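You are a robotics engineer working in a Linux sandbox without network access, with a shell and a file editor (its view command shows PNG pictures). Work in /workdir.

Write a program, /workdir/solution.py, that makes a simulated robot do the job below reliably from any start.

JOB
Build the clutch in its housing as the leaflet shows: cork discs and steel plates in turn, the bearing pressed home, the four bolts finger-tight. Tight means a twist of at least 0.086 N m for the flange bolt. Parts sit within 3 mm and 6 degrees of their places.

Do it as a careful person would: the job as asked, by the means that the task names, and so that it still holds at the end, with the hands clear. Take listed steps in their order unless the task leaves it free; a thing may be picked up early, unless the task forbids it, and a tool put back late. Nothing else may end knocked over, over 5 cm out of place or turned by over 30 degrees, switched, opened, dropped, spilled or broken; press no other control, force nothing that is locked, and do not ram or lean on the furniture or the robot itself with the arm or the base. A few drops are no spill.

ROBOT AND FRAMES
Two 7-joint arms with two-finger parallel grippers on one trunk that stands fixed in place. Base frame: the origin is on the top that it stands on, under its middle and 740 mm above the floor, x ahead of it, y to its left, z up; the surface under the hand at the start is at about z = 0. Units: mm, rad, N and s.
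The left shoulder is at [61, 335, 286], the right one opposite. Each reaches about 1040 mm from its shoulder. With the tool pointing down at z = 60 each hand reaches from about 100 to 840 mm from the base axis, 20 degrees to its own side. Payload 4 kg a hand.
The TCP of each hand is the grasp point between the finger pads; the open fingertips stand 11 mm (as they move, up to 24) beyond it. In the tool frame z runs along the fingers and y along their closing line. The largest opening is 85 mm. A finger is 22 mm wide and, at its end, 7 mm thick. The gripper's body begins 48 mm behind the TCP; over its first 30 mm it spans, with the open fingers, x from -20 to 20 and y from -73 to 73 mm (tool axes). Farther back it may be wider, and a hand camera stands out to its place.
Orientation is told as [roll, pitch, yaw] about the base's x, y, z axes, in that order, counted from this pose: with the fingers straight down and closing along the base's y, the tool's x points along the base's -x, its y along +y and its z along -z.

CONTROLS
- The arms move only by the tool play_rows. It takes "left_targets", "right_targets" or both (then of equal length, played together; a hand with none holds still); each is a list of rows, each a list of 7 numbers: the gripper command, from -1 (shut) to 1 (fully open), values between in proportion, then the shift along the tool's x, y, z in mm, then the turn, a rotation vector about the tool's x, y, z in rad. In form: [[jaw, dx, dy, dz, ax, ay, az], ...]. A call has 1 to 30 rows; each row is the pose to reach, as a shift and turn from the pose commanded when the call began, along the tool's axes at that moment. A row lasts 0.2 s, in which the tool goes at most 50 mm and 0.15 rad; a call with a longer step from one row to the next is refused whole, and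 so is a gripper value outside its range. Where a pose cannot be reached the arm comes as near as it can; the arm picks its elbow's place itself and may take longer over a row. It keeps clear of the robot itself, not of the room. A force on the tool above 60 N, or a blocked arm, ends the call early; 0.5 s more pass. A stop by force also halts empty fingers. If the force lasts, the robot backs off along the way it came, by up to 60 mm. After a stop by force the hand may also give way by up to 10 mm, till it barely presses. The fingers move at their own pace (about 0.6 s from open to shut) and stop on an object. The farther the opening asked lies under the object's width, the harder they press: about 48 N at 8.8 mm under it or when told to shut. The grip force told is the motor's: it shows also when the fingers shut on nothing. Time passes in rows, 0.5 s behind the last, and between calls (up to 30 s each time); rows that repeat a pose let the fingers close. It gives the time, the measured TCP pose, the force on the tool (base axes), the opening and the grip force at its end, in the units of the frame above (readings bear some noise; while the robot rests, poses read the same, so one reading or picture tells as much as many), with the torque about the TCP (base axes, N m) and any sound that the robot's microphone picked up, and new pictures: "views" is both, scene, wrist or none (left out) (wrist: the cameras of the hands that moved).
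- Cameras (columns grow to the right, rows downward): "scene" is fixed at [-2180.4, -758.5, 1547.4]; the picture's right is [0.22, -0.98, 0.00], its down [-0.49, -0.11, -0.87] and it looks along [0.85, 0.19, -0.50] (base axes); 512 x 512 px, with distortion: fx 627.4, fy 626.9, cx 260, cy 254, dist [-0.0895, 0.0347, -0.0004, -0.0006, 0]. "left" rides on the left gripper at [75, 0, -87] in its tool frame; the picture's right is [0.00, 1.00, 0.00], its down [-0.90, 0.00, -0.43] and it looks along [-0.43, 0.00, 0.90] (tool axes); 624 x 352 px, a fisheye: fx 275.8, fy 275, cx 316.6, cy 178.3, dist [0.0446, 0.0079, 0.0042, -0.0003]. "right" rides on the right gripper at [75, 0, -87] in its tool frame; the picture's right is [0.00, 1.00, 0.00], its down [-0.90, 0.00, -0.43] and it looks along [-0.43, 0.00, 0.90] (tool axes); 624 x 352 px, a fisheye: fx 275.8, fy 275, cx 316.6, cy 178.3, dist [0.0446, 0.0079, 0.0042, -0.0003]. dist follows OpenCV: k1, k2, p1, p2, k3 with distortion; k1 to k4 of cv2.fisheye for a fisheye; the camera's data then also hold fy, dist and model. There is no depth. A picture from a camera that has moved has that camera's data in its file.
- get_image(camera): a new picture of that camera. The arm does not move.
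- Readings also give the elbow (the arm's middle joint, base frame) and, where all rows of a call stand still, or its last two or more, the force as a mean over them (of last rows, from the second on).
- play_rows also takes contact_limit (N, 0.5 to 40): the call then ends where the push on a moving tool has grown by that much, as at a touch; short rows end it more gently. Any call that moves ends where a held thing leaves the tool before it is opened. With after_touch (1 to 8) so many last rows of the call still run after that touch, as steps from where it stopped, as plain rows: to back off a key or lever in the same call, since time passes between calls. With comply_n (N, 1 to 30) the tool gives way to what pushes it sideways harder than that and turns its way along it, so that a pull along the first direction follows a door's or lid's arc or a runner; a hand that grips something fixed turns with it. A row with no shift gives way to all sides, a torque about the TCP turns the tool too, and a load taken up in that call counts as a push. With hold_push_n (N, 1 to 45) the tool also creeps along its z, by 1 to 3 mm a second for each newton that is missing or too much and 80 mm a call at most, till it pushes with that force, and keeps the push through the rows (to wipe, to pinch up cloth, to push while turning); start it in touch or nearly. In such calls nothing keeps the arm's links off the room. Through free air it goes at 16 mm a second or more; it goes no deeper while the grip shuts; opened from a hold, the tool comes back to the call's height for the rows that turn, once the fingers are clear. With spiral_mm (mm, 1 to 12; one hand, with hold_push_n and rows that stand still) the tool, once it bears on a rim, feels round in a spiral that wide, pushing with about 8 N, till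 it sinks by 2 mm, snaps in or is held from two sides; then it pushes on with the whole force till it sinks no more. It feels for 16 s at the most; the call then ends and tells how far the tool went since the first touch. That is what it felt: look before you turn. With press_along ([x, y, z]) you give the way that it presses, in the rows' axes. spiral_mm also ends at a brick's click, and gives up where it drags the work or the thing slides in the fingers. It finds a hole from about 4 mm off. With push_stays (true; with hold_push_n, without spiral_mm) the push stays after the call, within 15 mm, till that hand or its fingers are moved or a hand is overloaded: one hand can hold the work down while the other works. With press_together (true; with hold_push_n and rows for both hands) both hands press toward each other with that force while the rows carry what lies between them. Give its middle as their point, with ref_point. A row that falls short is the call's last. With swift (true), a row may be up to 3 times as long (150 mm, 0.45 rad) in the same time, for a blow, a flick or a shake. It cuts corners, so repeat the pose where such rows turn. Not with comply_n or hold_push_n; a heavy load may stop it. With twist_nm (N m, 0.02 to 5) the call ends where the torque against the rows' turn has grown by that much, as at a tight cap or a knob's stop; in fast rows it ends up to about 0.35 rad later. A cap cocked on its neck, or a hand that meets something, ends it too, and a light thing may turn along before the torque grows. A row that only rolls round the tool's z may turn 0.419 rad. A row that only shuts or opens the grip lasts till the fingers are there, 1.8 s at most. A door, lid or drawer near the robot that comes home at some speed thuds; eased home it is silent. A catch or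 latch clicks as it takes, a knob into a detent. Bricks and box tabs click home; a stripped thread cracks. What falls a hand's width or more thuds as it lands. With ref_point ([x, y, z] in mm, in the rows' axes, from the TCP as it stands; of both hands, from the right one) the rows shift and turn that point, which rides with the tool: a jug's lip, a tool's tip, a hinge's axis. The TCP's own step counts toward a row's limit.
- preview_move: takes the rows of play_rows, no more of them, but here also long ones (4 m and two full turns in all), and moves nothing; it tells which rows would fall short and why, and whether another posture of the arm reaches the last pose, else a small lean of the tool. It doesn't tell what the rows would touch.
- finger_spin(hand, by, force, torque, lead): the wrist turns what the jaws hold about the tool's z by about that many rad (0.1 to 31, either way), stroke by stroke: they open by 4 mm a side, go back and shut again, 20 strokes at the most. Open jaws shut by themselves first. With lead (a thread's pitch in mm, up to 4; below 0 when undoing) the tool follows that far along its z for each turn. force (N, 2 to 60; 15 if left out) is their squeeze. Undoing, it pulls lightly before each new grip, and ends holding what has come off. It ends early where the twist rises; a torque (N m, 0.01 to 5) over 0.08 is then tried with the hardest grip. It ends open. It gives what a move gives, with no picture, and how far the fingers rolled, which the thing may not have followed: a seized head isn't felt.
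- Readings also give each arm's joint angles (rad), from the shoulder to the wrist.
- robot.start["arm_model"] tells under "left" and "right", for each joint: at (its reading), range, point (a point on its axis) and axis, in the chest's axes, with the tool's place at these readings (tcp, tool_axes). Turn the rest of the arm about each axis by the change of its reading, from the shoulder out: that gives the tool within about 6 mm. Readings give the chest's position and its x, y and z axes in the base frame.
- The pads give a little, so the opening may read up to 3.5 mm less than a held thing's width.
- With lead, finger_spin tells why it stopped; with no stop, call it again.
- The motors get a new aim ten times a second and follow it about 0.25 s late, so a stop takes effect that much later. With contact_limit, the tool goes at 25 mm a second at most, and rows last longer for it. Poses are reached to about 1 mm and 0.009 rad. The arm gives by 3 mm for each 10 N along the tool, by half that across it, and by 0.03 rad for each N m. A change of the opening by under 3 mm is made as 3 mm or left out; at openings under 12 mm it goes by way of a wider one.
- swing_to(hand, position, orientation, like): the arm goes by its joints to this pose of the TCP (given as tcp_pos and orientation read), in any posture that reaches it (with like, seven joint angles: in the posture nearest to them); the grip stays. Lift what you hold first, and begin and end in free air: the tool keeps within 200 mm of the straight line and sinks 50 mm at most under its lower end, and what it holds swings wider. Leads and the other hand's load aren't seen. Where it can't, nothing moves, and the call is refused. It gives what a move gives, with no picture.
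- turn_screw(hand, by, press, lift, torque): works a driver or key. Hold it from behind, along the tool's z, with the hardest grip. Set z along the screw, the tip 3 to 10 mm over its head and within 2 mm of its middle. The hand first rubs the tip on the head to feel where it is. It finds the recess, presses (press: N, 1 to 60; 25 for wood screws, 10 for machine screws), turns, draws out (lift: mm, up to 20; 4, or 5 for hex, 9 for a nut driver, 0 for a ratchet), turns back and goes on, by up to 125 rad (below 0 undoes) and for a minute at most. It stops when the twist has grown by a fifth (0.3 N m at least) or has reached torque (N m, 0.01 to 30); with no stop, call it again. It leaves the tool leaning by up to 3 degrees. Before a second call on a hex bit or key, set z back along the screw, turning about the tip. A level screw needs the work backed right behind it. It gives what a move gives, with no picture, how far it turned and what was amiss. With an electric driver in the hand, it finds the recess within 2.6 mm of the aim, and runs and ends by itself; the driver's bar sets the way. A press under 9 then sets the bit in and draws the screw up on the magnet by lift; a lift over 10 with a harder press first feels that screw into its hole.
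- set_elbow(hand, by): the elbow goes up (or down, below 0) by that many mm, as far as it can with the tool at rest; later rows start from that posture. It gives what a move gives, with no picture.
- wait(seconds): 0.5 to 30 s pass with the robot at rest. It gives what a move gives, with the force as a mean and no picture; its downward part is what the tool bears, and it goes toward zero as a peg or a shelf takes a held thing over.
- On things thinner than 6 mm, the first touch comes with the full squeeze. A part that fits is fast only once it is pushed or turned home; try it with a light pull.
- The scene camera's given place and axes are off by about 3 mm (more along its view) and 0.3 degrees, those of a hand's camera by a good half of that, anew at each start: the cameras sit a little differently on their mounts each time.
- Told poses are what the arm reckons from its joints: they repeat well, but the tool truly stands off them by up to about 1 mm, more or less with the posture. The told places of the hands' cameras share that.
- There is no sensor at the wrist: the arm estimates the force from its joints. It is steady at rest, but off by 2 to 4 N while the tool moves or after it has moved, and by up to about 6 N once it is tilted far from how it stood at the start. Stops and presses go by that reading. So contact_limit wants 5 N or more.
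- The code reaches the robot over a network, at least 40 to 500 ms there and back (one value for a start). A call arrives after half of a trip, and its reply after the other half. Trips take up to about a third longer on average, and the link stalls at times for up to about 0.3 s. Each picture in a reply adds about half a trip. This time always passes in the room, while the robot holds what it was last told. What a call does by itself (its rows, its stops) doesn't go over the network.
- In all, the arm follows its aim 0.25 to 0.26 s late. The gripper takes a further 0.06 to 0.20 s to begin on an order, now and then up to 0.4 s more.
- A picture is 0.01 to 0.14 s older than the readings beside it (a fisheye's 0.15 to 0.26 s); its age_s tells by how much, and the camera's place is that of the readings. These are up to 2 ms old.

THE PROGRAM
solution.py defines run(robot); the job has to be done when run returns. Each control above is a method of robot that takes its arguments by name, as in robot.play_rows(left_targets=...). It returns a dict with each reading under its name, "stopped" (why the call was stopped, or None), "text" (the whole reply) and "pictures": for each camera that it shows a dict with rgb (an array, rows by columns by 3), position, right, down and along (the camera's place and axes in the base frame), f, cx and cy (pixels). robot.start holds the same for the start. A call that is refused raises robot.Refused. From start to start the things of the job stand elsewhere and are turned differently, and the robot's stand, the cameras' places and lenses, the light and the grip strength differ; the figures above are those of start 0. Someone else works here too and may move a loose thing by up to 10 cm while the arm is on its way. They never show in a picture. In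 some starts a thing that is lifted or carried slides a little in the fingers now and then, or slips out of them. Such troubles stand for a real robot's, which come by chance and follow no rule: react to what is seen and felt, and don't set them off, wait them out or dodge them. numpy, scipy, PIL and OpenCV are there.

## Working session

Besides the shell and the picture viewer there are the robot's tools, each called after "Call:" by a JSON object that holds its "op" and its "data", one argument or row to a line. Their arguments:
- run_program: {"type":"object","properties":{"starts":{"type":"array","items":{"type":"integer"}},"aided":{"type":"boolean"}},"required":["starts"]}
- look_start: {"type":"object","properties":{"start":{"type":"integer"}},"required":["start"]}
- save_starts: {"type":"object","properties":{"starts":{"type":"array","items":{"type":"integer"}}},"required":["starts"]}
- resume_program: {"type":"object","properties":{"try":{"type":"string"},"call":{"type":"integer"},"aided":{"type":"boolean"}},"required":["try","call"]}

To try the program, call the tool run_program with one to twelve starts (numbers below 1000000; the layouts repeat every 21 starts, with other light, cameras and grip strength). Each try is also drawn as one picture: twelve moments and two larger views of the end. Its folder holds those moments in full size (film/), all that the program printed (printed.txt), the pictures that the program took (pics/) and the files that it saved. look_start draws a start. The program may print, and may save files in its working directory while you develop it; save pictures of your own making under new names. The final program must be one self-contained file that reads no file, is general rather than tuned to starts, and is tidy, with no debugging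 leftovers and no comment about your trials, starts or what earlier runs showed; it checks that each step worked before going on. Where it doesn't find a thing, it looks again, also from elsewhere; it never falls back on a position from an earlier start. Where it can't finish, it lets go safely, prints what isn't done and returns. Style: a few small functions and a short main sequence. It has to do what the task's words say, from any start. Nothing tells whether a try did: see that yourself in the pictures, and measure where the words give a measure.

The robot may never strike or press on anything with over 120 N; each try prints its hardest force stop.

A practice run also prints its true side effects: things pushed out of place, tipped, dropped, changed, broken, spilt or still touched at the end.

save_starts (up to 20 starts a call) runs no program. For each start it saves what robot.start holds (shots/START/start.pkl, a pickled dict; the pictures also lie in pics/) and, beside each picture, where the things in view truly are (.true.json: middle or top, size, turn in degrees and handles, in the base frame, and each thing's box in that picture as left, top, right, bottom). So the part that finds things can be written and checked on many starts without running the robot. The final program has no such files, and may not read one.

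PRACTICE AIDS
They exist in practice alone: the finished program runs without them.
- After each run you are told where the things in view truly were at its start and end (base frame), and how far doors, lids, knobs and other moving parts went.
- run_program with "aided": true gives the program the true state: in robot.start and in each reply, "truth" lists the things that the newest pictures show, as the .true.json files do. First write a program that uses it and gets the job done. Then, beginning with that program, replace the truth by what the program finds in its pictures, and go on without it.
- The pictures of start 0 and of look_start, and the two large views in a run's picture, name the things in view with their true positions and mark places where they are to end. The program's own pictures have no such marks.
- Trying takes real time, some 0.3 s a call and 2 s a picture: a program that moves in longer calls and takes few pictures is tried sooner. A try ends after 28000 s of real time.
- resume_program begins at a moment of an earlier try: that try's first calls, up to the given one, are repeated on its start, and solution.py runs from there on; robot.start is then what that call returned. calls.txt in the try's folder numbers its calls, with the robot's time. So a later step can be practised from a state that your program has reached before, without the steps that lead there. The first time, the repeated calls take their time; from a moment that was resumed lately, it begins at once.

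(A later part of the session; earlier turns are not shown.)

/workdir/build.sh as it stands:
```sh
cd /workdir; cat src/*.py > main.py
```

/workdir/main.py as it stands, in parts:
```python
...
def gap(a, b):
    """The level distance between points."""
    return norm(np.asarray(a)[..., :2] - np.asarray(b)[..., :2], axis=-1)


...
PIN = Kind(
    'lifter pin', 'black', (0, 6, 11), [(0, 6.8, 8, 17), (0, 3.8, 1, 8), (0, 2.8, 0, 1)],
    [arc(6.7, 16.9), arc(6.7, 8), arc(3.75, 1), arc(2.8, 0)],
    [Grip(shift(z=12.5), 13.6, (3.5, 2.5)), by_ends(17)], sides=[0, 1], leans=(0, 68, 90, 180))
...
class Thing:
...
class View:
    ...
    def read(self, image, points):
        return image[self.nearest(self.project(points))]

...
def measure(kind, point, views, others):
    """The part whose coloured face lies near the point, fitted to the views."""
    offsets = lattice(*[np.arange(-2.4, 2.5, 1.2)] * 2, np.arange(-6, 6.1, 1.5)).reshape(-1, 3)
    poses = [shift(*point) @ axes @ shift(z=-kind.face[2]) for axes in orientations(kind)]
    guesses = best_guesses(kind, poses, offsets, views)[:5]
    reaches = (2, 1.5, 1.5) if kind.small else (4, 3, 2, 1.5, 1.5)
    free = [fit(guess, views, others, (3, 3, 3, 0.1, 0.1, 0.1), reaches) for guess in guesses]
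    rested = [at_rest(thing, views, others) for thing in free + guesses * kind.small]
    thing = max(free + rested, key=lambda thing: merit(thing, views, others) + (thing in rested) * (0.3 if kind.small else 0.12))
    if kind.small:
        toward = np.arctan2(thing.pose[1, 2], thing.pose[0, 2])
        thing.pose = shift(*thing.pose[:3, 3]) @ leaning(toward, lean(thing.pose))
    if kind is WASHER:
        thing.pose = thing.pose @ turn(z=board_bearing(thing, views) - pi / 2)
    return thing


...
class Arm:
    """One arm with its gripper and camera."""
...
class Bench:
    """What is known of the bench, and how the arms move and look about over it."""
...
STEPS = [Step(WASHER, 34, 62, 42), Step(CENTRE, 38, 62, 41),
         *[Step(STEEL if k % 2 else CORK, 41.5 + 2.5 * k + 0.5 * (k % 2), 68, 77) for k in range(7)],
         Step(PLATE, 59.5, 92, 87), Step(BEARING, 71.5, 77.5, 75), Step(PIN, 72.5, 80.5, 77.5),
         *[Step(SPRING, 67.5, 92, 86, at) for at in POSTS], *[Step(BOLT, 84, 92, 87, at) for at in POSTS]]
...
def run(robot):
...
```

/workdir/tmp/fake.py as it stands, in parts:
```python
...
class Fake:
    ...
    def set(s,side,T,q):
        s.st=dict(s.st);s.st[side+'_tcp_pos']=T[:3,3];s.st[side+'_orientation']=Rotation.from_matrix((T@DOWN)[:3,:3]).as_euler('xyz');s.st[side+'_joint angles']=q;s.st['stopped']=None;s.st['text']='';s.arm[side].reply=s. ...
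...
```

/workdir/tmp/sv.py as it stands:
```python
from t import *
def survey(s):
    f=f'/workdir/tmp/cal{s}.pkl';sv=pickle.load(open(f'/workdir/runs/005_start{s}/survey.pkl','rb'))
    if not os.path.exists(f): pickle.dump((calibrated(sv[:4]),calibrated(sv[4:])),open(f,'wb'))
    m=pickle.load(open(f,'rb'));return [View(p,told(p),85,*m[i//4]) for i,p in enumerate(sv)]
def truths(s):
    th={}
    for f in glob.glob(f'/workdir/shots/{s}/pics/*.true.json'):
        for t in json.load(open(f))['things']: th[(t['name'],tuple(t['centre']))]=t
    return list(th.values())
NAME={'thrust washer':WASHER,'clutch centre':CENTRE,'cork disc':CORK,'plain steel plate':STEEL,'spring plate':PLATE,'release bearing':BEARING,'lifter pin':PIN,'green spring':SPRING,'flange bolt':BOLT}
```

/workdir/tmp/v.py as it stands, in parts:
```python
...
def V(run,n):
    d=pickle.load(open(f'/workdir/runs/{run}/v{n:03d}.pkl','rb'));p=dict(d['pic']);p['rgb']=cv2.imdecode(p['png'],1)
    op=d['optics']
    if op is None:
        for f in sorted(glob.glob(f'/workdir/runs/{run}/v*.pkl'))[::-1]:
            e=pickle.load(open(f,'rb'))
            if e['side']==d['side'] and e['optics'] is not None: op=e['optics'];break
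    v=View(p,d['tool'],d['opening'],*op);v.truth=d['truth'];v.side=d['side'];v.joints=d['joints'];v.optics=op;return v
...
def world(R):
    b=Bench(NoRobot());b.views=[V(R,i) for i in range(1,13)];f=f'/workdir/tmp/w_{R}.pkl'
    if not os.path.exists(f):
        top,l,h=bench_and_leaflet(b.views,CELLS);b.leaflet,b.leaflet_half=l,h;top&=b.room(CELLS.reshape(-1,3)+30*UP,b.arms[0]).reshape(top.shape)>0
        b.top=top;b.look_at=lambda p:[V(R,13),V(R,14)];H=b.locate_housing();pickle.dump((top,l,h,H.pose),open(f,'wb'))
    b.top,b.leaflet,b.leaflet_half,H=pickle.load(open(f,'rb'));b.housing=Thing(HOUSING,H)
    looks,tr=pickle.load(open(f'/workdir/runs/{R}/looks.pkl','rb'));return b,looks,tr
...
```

```bash
cd /workdir; sed -i 's/for thing in free + guesses \* kind.small\]/for thing in (free + guesses if kind.small else free)]/' src/d_find.py; sh build.sh
cat > tmp/smoke.py <<'E'
# runs the whole program on a kinematic stand-in with recorded pictures; only catches plain errors
from v import *
from fake import Fake
import main as M,traceback
R='017_start1';b0,looks,tr=world(R);ev=[r for r in pickle.load(open('ev.pkl','rb')) if r[1]==R and r[3]]
r=Fake(1);S={}
def fs(**k): r.st=dict(r.st,text='torque asked');r.st['fingers rolled']=0;r.st[k['hand']+'_tcp_pos']=np.array(r.st[k['hand']+'_tcp_pos'])-[0,0,6];return r.st
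r.finger_spin=fs
pr=r.play_rows
def play(**k):
    o=pr(**k);o['text']='heard: snap' if k.get('hold_push_n',0)>20 else '';return o
r.play_rows=play
M.Arm.picture=lambda a:b0.views[0].picture
M.calibrated=lambda p:b0.views[0].optics
sv=M.Bench.survey
def survey(s,w):
    s.top,s.leaflet,s.leaflet_half=b0.top,b0.leaflet,b0.leaflet_half;sv(s,w);s.views=b0.views
M.Bench.survey=survey
la=M.Bench.look_at
def look_at(s,p,*a):
    la(s,p,*a);c=min(looks,key=lambda l:gap(l[1],p))
    return [V(R,n) for n in (c[2] if gap(p,b0.housing.middle)>40 else (13,14))]
M.Bench.look_at=look_at
for n,val in dict(is_held=True,has_slid=False).items():
    def w(*a,f=getattr(M,n),val=val): f(*a);return val
    setattr(M,n,w)
for n in ('in_fingers','over_seat'):
    def w(*a,f=getattr(M,n)): f(*a);return a[0]
    setattr(M,n,w)
f0=M.clutch_as_seen
def cs(*a,**k): f0(*a,**k);return np.eye(4)
M.clutch_as_seen=cs
pu=M.pick_up
def pick(b,t,*a):
    f,l=M.fit,M.likeness;M.fit=lambda t,*a,**k:Thing(t.kind,t.pose,1);M.likeness=lambda *a:1
    try: return pu(b,t,*a)
    finally: M.fit,M.likeness=f,l
M.pick_up=pick
seen=set();M.STEPS[:]=[s for s in STEPS if not(s.kind in seen or seen.add(s.kind)) and s.kind is not PIN];M.TRIES=2
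p=M.persist
def persist(a,b,*x):
    try: p(a,b,*x)
    except Trouble as e: print('gave up',a.__name__,e)
M.persist=persist
exec(open('/workdir/tmp/smoke_extra.py').read())
M.run(r)
E
echo "" > tmp/smoke_extra.py; cd tmp; time python smoke.py 2>&1 | tail -12
```

```text
gave up build_in too many tries failed
The clutch is built.
real	2m3.115s
user	1m57.351s
sys	0m3.878s
```

Call:
{"op": "run_program", "data": {
  "starts": [22],
  "aided": true
}}

```text
start 22: the program ran to its end; ended at 550 s after 320 calls; force stops 0; side effects: none; picture: runs/021_start22/film.png
truly, at the start (base frame, mm): thrust washer middle [418.0, 425.0, 18.0], turned -90.0 degrees; clutch centre middle [435.0, -23.0, 27.0], turned -90.0 degrees; cork disc middle [246.0, 165.0, 14.0], turned -78.0 degrees; plain steel plate middle [244.0, -168.0, 13.0], turned -83.0 degrees; cork disc middle [246.0, 315.0, 14.0], turned -60.0 degrees; plain steel plate middle [243.0, -318.0, 13.0], turned -69.0 degrees; cork disc middle [396.0, 165.0, 14.0], turned -42.0 degrees; plain steel plate middle [394.0, -169.0, 13.0], turned -55.0 degrees; cork disc middle [396.0, 315.0, 14.0], turned -24.0 degrees; spring plate middle [137.0, -152.0, 9.0], turned 92.0 degrees; lifter pin middle [252.0, -182.0, 7.0], turned 44.0 degrees; green spring middle [212.0, 513.0, 12.0], turned 142.0 degrees; green spring middle [501.0, 287.0, 12.0], turned 88.0 degrees; green spring middle [585.0, 388.0, 12.0], turned -111.0 degrees; green spring middle [351.0, 496.0, 12.0], turned -172.0 degrees; release bearing middle [540.0, -216.0, 5.0], turned 41.0 degrees
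truly, at the end (base frame, mm): clutch centre middle [276.0, 0.0, 65.0], turned -91.0 degrees; cork disc middle [246.0, 165.0, 14.0], turned -78.0 degrees; plain steel plate middle [244.0, -168.0, 13.0], turned -83.0 degrees; cork disc middle [246.0, 315.0, 14.0], turned -60.0 degrees; plain steel plate middle [394.0, -169.0, 13.0], turned -55.0 degrees; cork disc middle [260.0, -570.0, 2.0], turned 105.0 degrees; spring plate middle [137.0, -152.0, 9.0], turned 92.0 degrees; green spring middle [501.0, 287.0, 12.0], turned 88.0 degrees; green spring middle [585.0, 388.0, 12.0], turned -111.0 degrees; green spring middle [351.0, 496.0, 12.0], turned -172.0 degrees; flange bolt middle [415.0, -513.0, 10.0], turned 60.0 degrees; flange bolt middle [166.0, -483.0, 10.0], turned 5.0 degrees; flange bolt middle [602.0, -340.0, 10.0], turned 85.0 degrees; bolt board middle [306.0, -425.0, 10.0], turned 0.0 degrees; plate rest middle [319.0, -241.0, 6.0], turned -90.0 degrees
```

```bash
cd /workdir; ./lg 021_start22 250 600 'build|plan|PRINT|TROUBLE|seat|RUB|!|aside|put down|load v' 45 | cut -c1-160
```

```text
[262] load v 37 w 58.9 [0. -0.3 -0. ] [-0.3 -0.2 -0.1] centre [275.3 -0.9 103.7] lean 0.5 yaw 0.4 s0.81 TRUE [276.0, 0.0, 104.0] yaw -89.0 tilt 0
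[267] load v 38 w 58.9 [-0. 0.1 0.1] [0.1 0. 0. ] centre [276.4 -1.8 93.3] lean 0.3 yaw 0.3 s0.82 TRUE [277.0, 0.0, 93.0] yaw -89.0 tilt 1
[274] ! left stopped in row 8 (left hand): TOUCH [] p [272.7 -4.6 98.7] F [0.5 0.2 -1.4] w 58.9
[292] ! left None ['the left tool went since the first touch: [-0.4, -0.3, -0.6]'] p [272. -4.5 89.8] F [3.5 -0.9 3.8] w 58.9
[301] seat v 40 centre [276.4 -1.1 64.3] lean 0.3 yaw -0.0 s0.80 TRUE [276.0, 0.0, 65.0] yaw -90.0 tilt 0 0.9s
[301] === build cork 41.5 built 2 cpu 65
[314] plan left w19 o31 tip9.5 tilt0>tilt0 end[275.4 -0.3 70.6] c2.1 1.3s
[351] load v 45 w 18.0 [-0.1 0.1 0.8] [-0.3 0.3 0.1] cork [275.1 0.1 88. ] lean 0.3 yaw -89.5 s0.82 TRUE [276.0, 1.0, 88.0] yaw 135.0 tilt 0
[354] load v 46 w 18.0 [-0. -0. -0.] [-0.1 -0.2 -0.1] cork [275.7 -0.8 76.5] lean 0.4 yaw -90.1 s0.82 TRUE [276.0, 0.0, 76.0] yaw 135.0 tilt 0
[370] seat v 48 cork [276.7 -0.6 42.9] lean 0.5 yaw 0.5 s0.56 TRUE [276.0, 0.0, 44.0] yaw 135.0 tilt 0 0.7s
[370] === build steel plate 44.5 built 3 cpu 76
[383] plan left w18 o30 tip9.0 tilt0>tilt0 end[275.4 -0.3 71.6] c1.5 0.7s
[409] load v 53 w 16.8 [-0.3 -0.2 0.8] [-0.5 0.2 -0.9] steel plate [275.5 -0.1 88.6] lean 0.8 yaw 179.3 s0.84 TRUE [276.0, 1.0, 88.0] yaw 22.0 tilt 1
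[414] load v 54 w 16.8 [0.1 0.1 0.1] [0. -0. 0.] steel plate [275.7 -2. 77.6] lean 0.0 yaw 179.9 s0.89 TRUE [276.0, -1.0, 77.0] yaw 22.0 tilt 0
[429] seat v 56 steel plate [276.6 -0.8 57.9] lean 7.3 yaw 0.3 s0.83 TRUE [276.0, 0.0, 58.0] yaw 23.0 tilt 7 0.8s
[429] RUB
[456] seat v 59 steel plate [276.1 -0.9 45.9] lean 0.7 yaw -1.5 s0.76 TRUE [276.0, 0.0, 46.0] yaw 21.0 tilt 0 0.7s
[456] === build cork 46.5 built 4 cpu 87
[467] plan None 1.1s
[467] set aside cork [397.3 314.8 13.5] lean 0.0 yaw 21.1 s0.63
[467] plan right w13 o25 tip11.5 tilt0>tilt0 end[260. -570. 3.] c2.3 0.3s
[505] load v 64 w 12.5 [1. -1.1 -0.6] [-0.1 0. -0.2] cork [259.8 -572.1 24.7] lean 0.3 yaw -30.2 s0.91 TRUE [260.0, -572.0, 25.0] yaw 105.0 tilt 0
[512] put down [260. -570. 3.]
[512] === build cork 46.5 built 4 cpu 94
[525] plan None 0.2s
[525] set aside cork [259.4 -570.2 1.5] lean 0.0 yaw 15.3 s0.72
[525] plan None 0.1s
[525] plan None 0.1s
[525] plan None 0.1s
[525] plan None 0.1s
[525] plan None 0.1s
[525] plan None 0.2s
[525] TROUBLE in set_aside no grasp was found for the cork
[525] PRINT Trying again: no grasp was found for the cork
[532] === build cork 46.5 built 4 cpu 100
[543] plan None 0.1s
[543] set aside cork [259.3 -570.3 1.5] lean 0.0 yaw 15.3 s0.80
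[543] plan None 0.1s
[543] plan None 0.1s
[543] plan None 0.1s
[543] plan None 0.2s
[543] plan None 0.1s
[543] plan None 0.1s
[543] TROUBLE in set_aside no grasp was found for the cork
[543] PRINT Trying again: no grasp was found for the cork
...
```

```bash
cd /workdir && ls && wc -l src/*.py harness.py
```

```text
__pycache__
build.sh
dev.py
exp.py
harness.py
lab.py
lg
main.py
old
pics
runs
shots
solution.py
src
start0
tmp
  108 src/a_geometry.py
  159 src/b_parts.py
  203 src/c_view.py
  176 src/d_find.py
  165 src/e_arm.py
  200 src/f_bench.py
   96 src/g_plan.py
  293 src/h_job.py
   93 harness.py
 1493 total
```

```bash
cd /workdir && cat src/a_geometry.py src/b_parts.py
```

```text
"""Builds the clutch in its housing, step by step as the leaflet shows.

Poses are 4 x 4 matrices in the base frame, in mm. Each part is found by its colour in the hand
cameras' pictures, measured by fitting its edges, carried with a grasp that suits both ends of the
way, and looked at again once it is in.
"""
from bisect import bisect_left
from dataclasses import dataclass
from functools import cache, cached_property
from itertools import islice, product
from operator import itemgetter

import cv2
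import numpy as np
from numpy import cos, pi, radians, sin
from numpy.linalg import inv, norm
from scipy import ndimage
from scipy.spatial.transform import Rotation

UP = np.array([0.0, 0.0, 1.0])
first = itemgetter(0)


class Trouble(Exception):
    """A step did not work; it may be tried again."""


# ---------------------------------------------------------------- geometry

def turn(x=0.0, y=0.0, z=0.0):
    """The pose that turns by this rotation vector."""
    pose = np.eye(4)
    pose[:3, :3] = cv2.Rodrigues(np.array([x, y, z], float))[0]
    return pose


def shift(x=0.0, y=0.0, z=0.0):
    pose = np.eye(4)
    pose[:3, 3] = x, y, z
    return pose


def moved(pose, points):
    return np.asarray(points, float) @ pose[:3, :3].T + pose[:3, 3]


def rotvec(pose):
    return Rotation.from_matrix(pose[:3, :3]).as_rotvec()


def motion(step, about):
    """The motion that turns by step[3:] about a point and shifts by step[:3], in base axes."""
    return shift(*(about + step[:3])) @ turn(*step[3:]) @ shift(*-about)


def step_between(start, end):
    return np.r_[end[:3, 3] - start[:3, 3], rotvec(end @ inv(start))]


def straight(start, end, pace, turning):
    """Poses on the straight way from start to end, at most pace mm and turning rad apart."""
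    step = step_between(start, end)
    count = int(max(norm(step[:3]) / pace, norm(step[3:]) / turning)) + 1
    return [motion(step * k / count, start[:3, 3]) @ start for k in range(1, count + 1)]


def unit(vectors):
    return vectors / (norm(vectors, axis=-1, keepdims=True) + 1e-12)


def around(count, start=0.0):
    return start + np.arange(count) * 2 * pi / count


def wrapped(angle):
    return (angle + pi) % (2 * pi) - pi


def lean(pose):
    return np.arccos(np.clip(pose[2, 2], -1, 1))


def leaning(toward, by):
    """The turn that leans z toward this bearing and keeps y level."""
    return turn(z=toward) @ turn(y=by)


def gap(a, b):
    """The level distance between points."""
    return norm(np.asarray(a)[..., :2] - np.asarray(b)[..., :2], axis=-1)


def lattice(*axes):
    """All points whose coordinates are taken from the axes."""
    return np.stack(np.meshgrid(*axes, indexing='ij'), -1).astype(float)


def block(low, high, spacing):
    """Points that fill a box."""
    return lattice(*[np.linspace(a, b, int(abs(b - a) / spacing) + 2) for a, b in zip(low, high)]).reshape(-1, 3)


DOWN = turn(y=pi)


def tool_axes(yaw, pitch=0.0):
    """The tool pointing down, its camera looking toward yaw; pitch swings the fingers that way."""
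    return turn(z=yaw) @ turn(y=-pitch) @ DOWN


# ---------------------------------------------------------------- the parts

def arc(radius, z, angles=None, at=(0, 0)):
    """Points on a level circle, each with its tangent."""
    a = around(max(20, int(radius * 1.3))) if angles is None else np.ravel(angles)
    return np.c_[at[0] + radius * cos(a), at[1] + radius * sin(a), z + 0 * a, -sin(a), cos(a), 0 * a]


def line(start, end, count):
    start, end = np.array(start, float), np.array(end, float)
    points = start + (np.arange(count)[:, None] + 0.5) / count * (end - start)
    return np.c_[points, np.tile(unit(end - start), (count, 1))]


def placed(pose, edges):
    return np.c_[moved(pose, edges[:, :3]), edges[:, 3:] @ pose[:3, :3].T]


def repeated(count, *edges):
    """The edges, repeated evenly round the z axis."""
    return np.vstack([placed(turn(z=a), np.vstack(edges)) for a in around(count)])


@dataclass
class Grip:
    """A place where the pads can take a part."""
    frame: np.ndarray    # between the pads, with y along their closing line
    width: float
    depths: tuple        # how far the fingertips may reach past it, by preference
    cost: float = 0
    pitches: tuple = tuple(range(-165, 181, 15))   # how the tool may lean about that line, in degrees
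    offsets: tuple = (0, 4, -4, 8.5, -8.5)         # how far from the pads' middle it may lie


@dataclass(eq=False)
class Kind:
    """A kind of part, standing on its origin the way it is built in."""
    name: str
    colour: str
    face: tuple          # the ring that shows its colour from above: inner radius, outer radius, height
    tubes: list          # its body: inner radius, outer radius, bottom, top, and x, y where off the axis
    edges: list          # points on its sharp edges, with tangents
    grips: list = ()
    folds: int = 0       # how many ways round it fits; 0 for any
    sides: list = ()     # the tubes whose walls make its outline; it is then told by its outline alone
    leans: tuple = (0,)  # the leans at which it lies still, in degrees

    def __post_init__(self):
        self.tubes = np.array([tuple(tube) + (0, 0)[:6 - len(tube)] for tube in self.tubes], float)
        self.edges = np.vstack(self.edges)
        self.radius, self.height = self.tubes[:, 1].max(), self.tubes[:, 3].max()
        self.small = self.radius < 12
        self.colours = [self.colour] + ['wood'] * (self.colour in ('gold', 'cork'))
        self.body = np.vstack([arc(r, z, around(int(r * 2) + 6), at)[:, :3] for inner, outer, bottom, top, *at in self.tubes
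                               for r, z in block((inner, bottom, 0), (outer, top, 0), 3.5)[::2, :2]])

    def distance(self, points):
        """About how far points in the part's frame lie outside it; below 0 inside."""
        inner, outer, bottom, top, x, y = self.tubes.T
        r = np.hypot(points[..., :1] - x, points[..., 1:2] - y)
        z = points[..., 2:]
        radial = np.maximum(r - outer, np.where(inner > 0, inner - r, -outer))
        return np.maximum(radial, np.maximum(z - top, bottom - z)).min(-1)

    def outline(self, eye):
        """The edges, and the walls' outlines as seen from eye in the part's frame."""
        walls = [self.edges]
        for _, radius, bottom, top, _, _ in self.tubes[list(self.sides)]:
            spread = np.arccos(radius / max(np.hypot(*eye[:2]), radius))
            for a in np.arctan2(eye[1], eye[0]) + np.array([-spread, spread] if spread else []):
                at = radius * cos(a), radius * sin(a)
                walls.append(line((*at, bottom + 1), (*at, top - 1), int(min(8, (top - bottom) / 1.6))))
        return np.vstack(walls)

    def resting(self, axes, point):
        """The pose with these axes in which the part stands on the level of the point, its middle over it."""
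        return shift(*point) @ shift(*-moved(axes, (0, 0, self.height / 2))[:2],
                                     -moved(axes, self.body)[:, 2].min()) @ axes


def by_wall(angle, radius, z, width):
    """The two grips on a ring's wall, with the camera on either side."""
    return [Grip(turn(z=angle) @ shift(radius, 0, z) @ turn(z=side), width, (3.5, z), 0, (0, 6, -6), (0,))
            for side in (pi / 2, -pi / 2)]


def by_ends(length):
    return Grip(shift(z=length / 2) @ turn(x=pi / 2), length, (3.5, 2.5), 1)


POSTS = [(24 * cos(a), 24 * sin(a)) for a in radians([45, 225, 135, 315])]
WALL = radians(np.linspace(9, 36, 6))

HOUSING = Kind(
    'housing', 'red', (68, 79, 8), [(56, 61.5, 34, 68), (0, 66, 0, 34), (0, 8, 34, 62), (0, 113, 0, 8)],
    [repeated(8, arc(61.5, 68, WALL), arc(57.5, 68, WALL)), repeated(4, line((80, -78, 8), (80, 78, 8), 18))], folds=4)
WASHER = Kind(
    'thrust washer', 'gold', (12, 19, 4), [(11, 20, 0, 4)], [arc(r, z) for r in (11.1, 19.9) for z in (0.1, 3.9)],
    [Grip(shift(z=2), 40, (3.5, 2))], folds=2)
CENTRE = Kind(
    'clutch centre', 'steel', (0, 54, 5),
    [(8, 54, 0, 4.5), (33, 37, 0, 27), (8, 15, 0, 23)] + [(3, 5, 0, 54, *at) for at in POSTS],
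    [arc(53.6, 4.5), arc(32.7, 27), arc(36.8, 27), arc(15, 23)] + [arc(3, 54, at=at) for at in POSTS],
    [Grip(turn(z=pi / 4) @ shift(z=44), 58, (10, 7))], folds=4)
CORK = Kind(
    'cork disc', 'cork', (44, 54, 3), [(43.5, 55, 0, 3)],
    [arc(43.5, 3), repeated(8, arc(55, 3, radians(np.linspace(10, 35, 5))), line((61, -5, 2.5), (61, 5, 2.5), 3),
                            line((56, 6, 2.5), (60.5, 6, 2.5), 2), line((56, -6, 2.5), (60.5, -6, 2.5), 2))],
    by_wall(0, 51.5, 1.5, 19) + by_wall(pi / 8, 48.5, 1.5, 13), folds=8)
STEEL = Kind(
    'steel plate', 'steel', (41, 53, 2), [(37.5, 54, 0, 2)],
    [arc(54, 2), repeated(16, arc(41, 2, radians([-2, 2])), arc(37.5, 2, radians([8.5, 14])),
                          line((38.5, 3.6, 2), (40, 3.6, 2), 1), line((38.5, -3.6, 2), (40, -3.6, 2), 1))],
    by_wall(0, 45, 1, 18), folds=16)
PLATE = Kind(
    'spring plate', 'steel', (0, 54, 8), [(6, 55, 0, 8), (11, 14.5, 8, 18)],
    [arc(55, 8), arc(14.5, 18), arc(12, 18)] + [arc(5.35, 8, at=at) for at in POSTS],
    [Grip(shift(z=13), 29, (3.5, 2.5))], folds=4)
BEARING = Kind(
    'bearing', 'blue', (6, 10, 9), [(0, 11, 0, 9)], [arc(9.6, 9, around(28)), arc(6.3, 9), arc(10.9, 0.5)],
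    [Grip(shift(z=7), 22, (3.5, 2.5))])
PIN = Kind(
    'lifter pin', 'black', (0, 6, 11), [(0, 6.8, 8, 17), (0, 3.8, 1, 8), (0, 2.8, 0, 1)],
    [arc(6.7, 16.9), arc(6.7, 8), arc(3.75, 1), arc(2.8, 0)],
    [Grip(shift(z=12.5), 13.6, (3.5, 2.5)), by_ends(17)], sides=[0, 1], leans=(0, 68, 90, 180))
SPRING = Kind(
    'spring', 'green', (0, 8, 12), [(0, 8.4, 0, 24)], [arc(8.4, 0.3), arc(8.4, 23.7)],
    [Grip(shift(z=19), 16.8, (7, 5)), by_ends(24)], sides=[0], leans=(0, 90))
BOLT = Kind(
    'flange bolt', 'gold', (0, 7, 15), [(0, 9.5, 14, 15.8), (0, 2.9, 1.3, 14), (0, 6, 15.8, 23.8), (0, 1.9, 0, 1.3)],
    [arc(9.4, 14.1, around(28)), arc(9.4, 15.6, around(28)), arc(1.9, 0.1, around(10)), arc(2.85, 1.4, around(10)),
     repeated(6, line((-3.46, 6, 23.8), (3.46, 6, 23.8), 3), line((6.9, 0, 17), (6.9, 0, 23.3), 3))],
    [Grip(shift(z=19.8), 12, (2.5, 1.8)), Grip(shift(z=14.9), 19, (5, 3.5), 1.5), by_ends(23.8)],
    folds=2, sides=[1], leans=(106.4, 180))


@dataclass(eq=False)
class Thing:
    kind: Kind
    pose: np.ndarray
    score: float = 0.0

    def distance(self, points):
        return self.kind.distance(moved(inv(self.pose), points))

    def meets(self, shape):
        """Whether it meets any of these balls (x, y, z, radius)."""
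        near = shape[norm(shape[:, :3] - self.middle, axis=1) - shape[:, 3] < self.kind.radius + self.kind.height / 2]
        return len(near) > 0 and (self.distance(near[:, :3]) < near[:, 3]).any()

    @property
    def middle(self):
        return moved(self.pose, (0, 0, self.kind.height / 2))

    @property
    def body(self):
        return moved(self.pose, self.kind.body)
```

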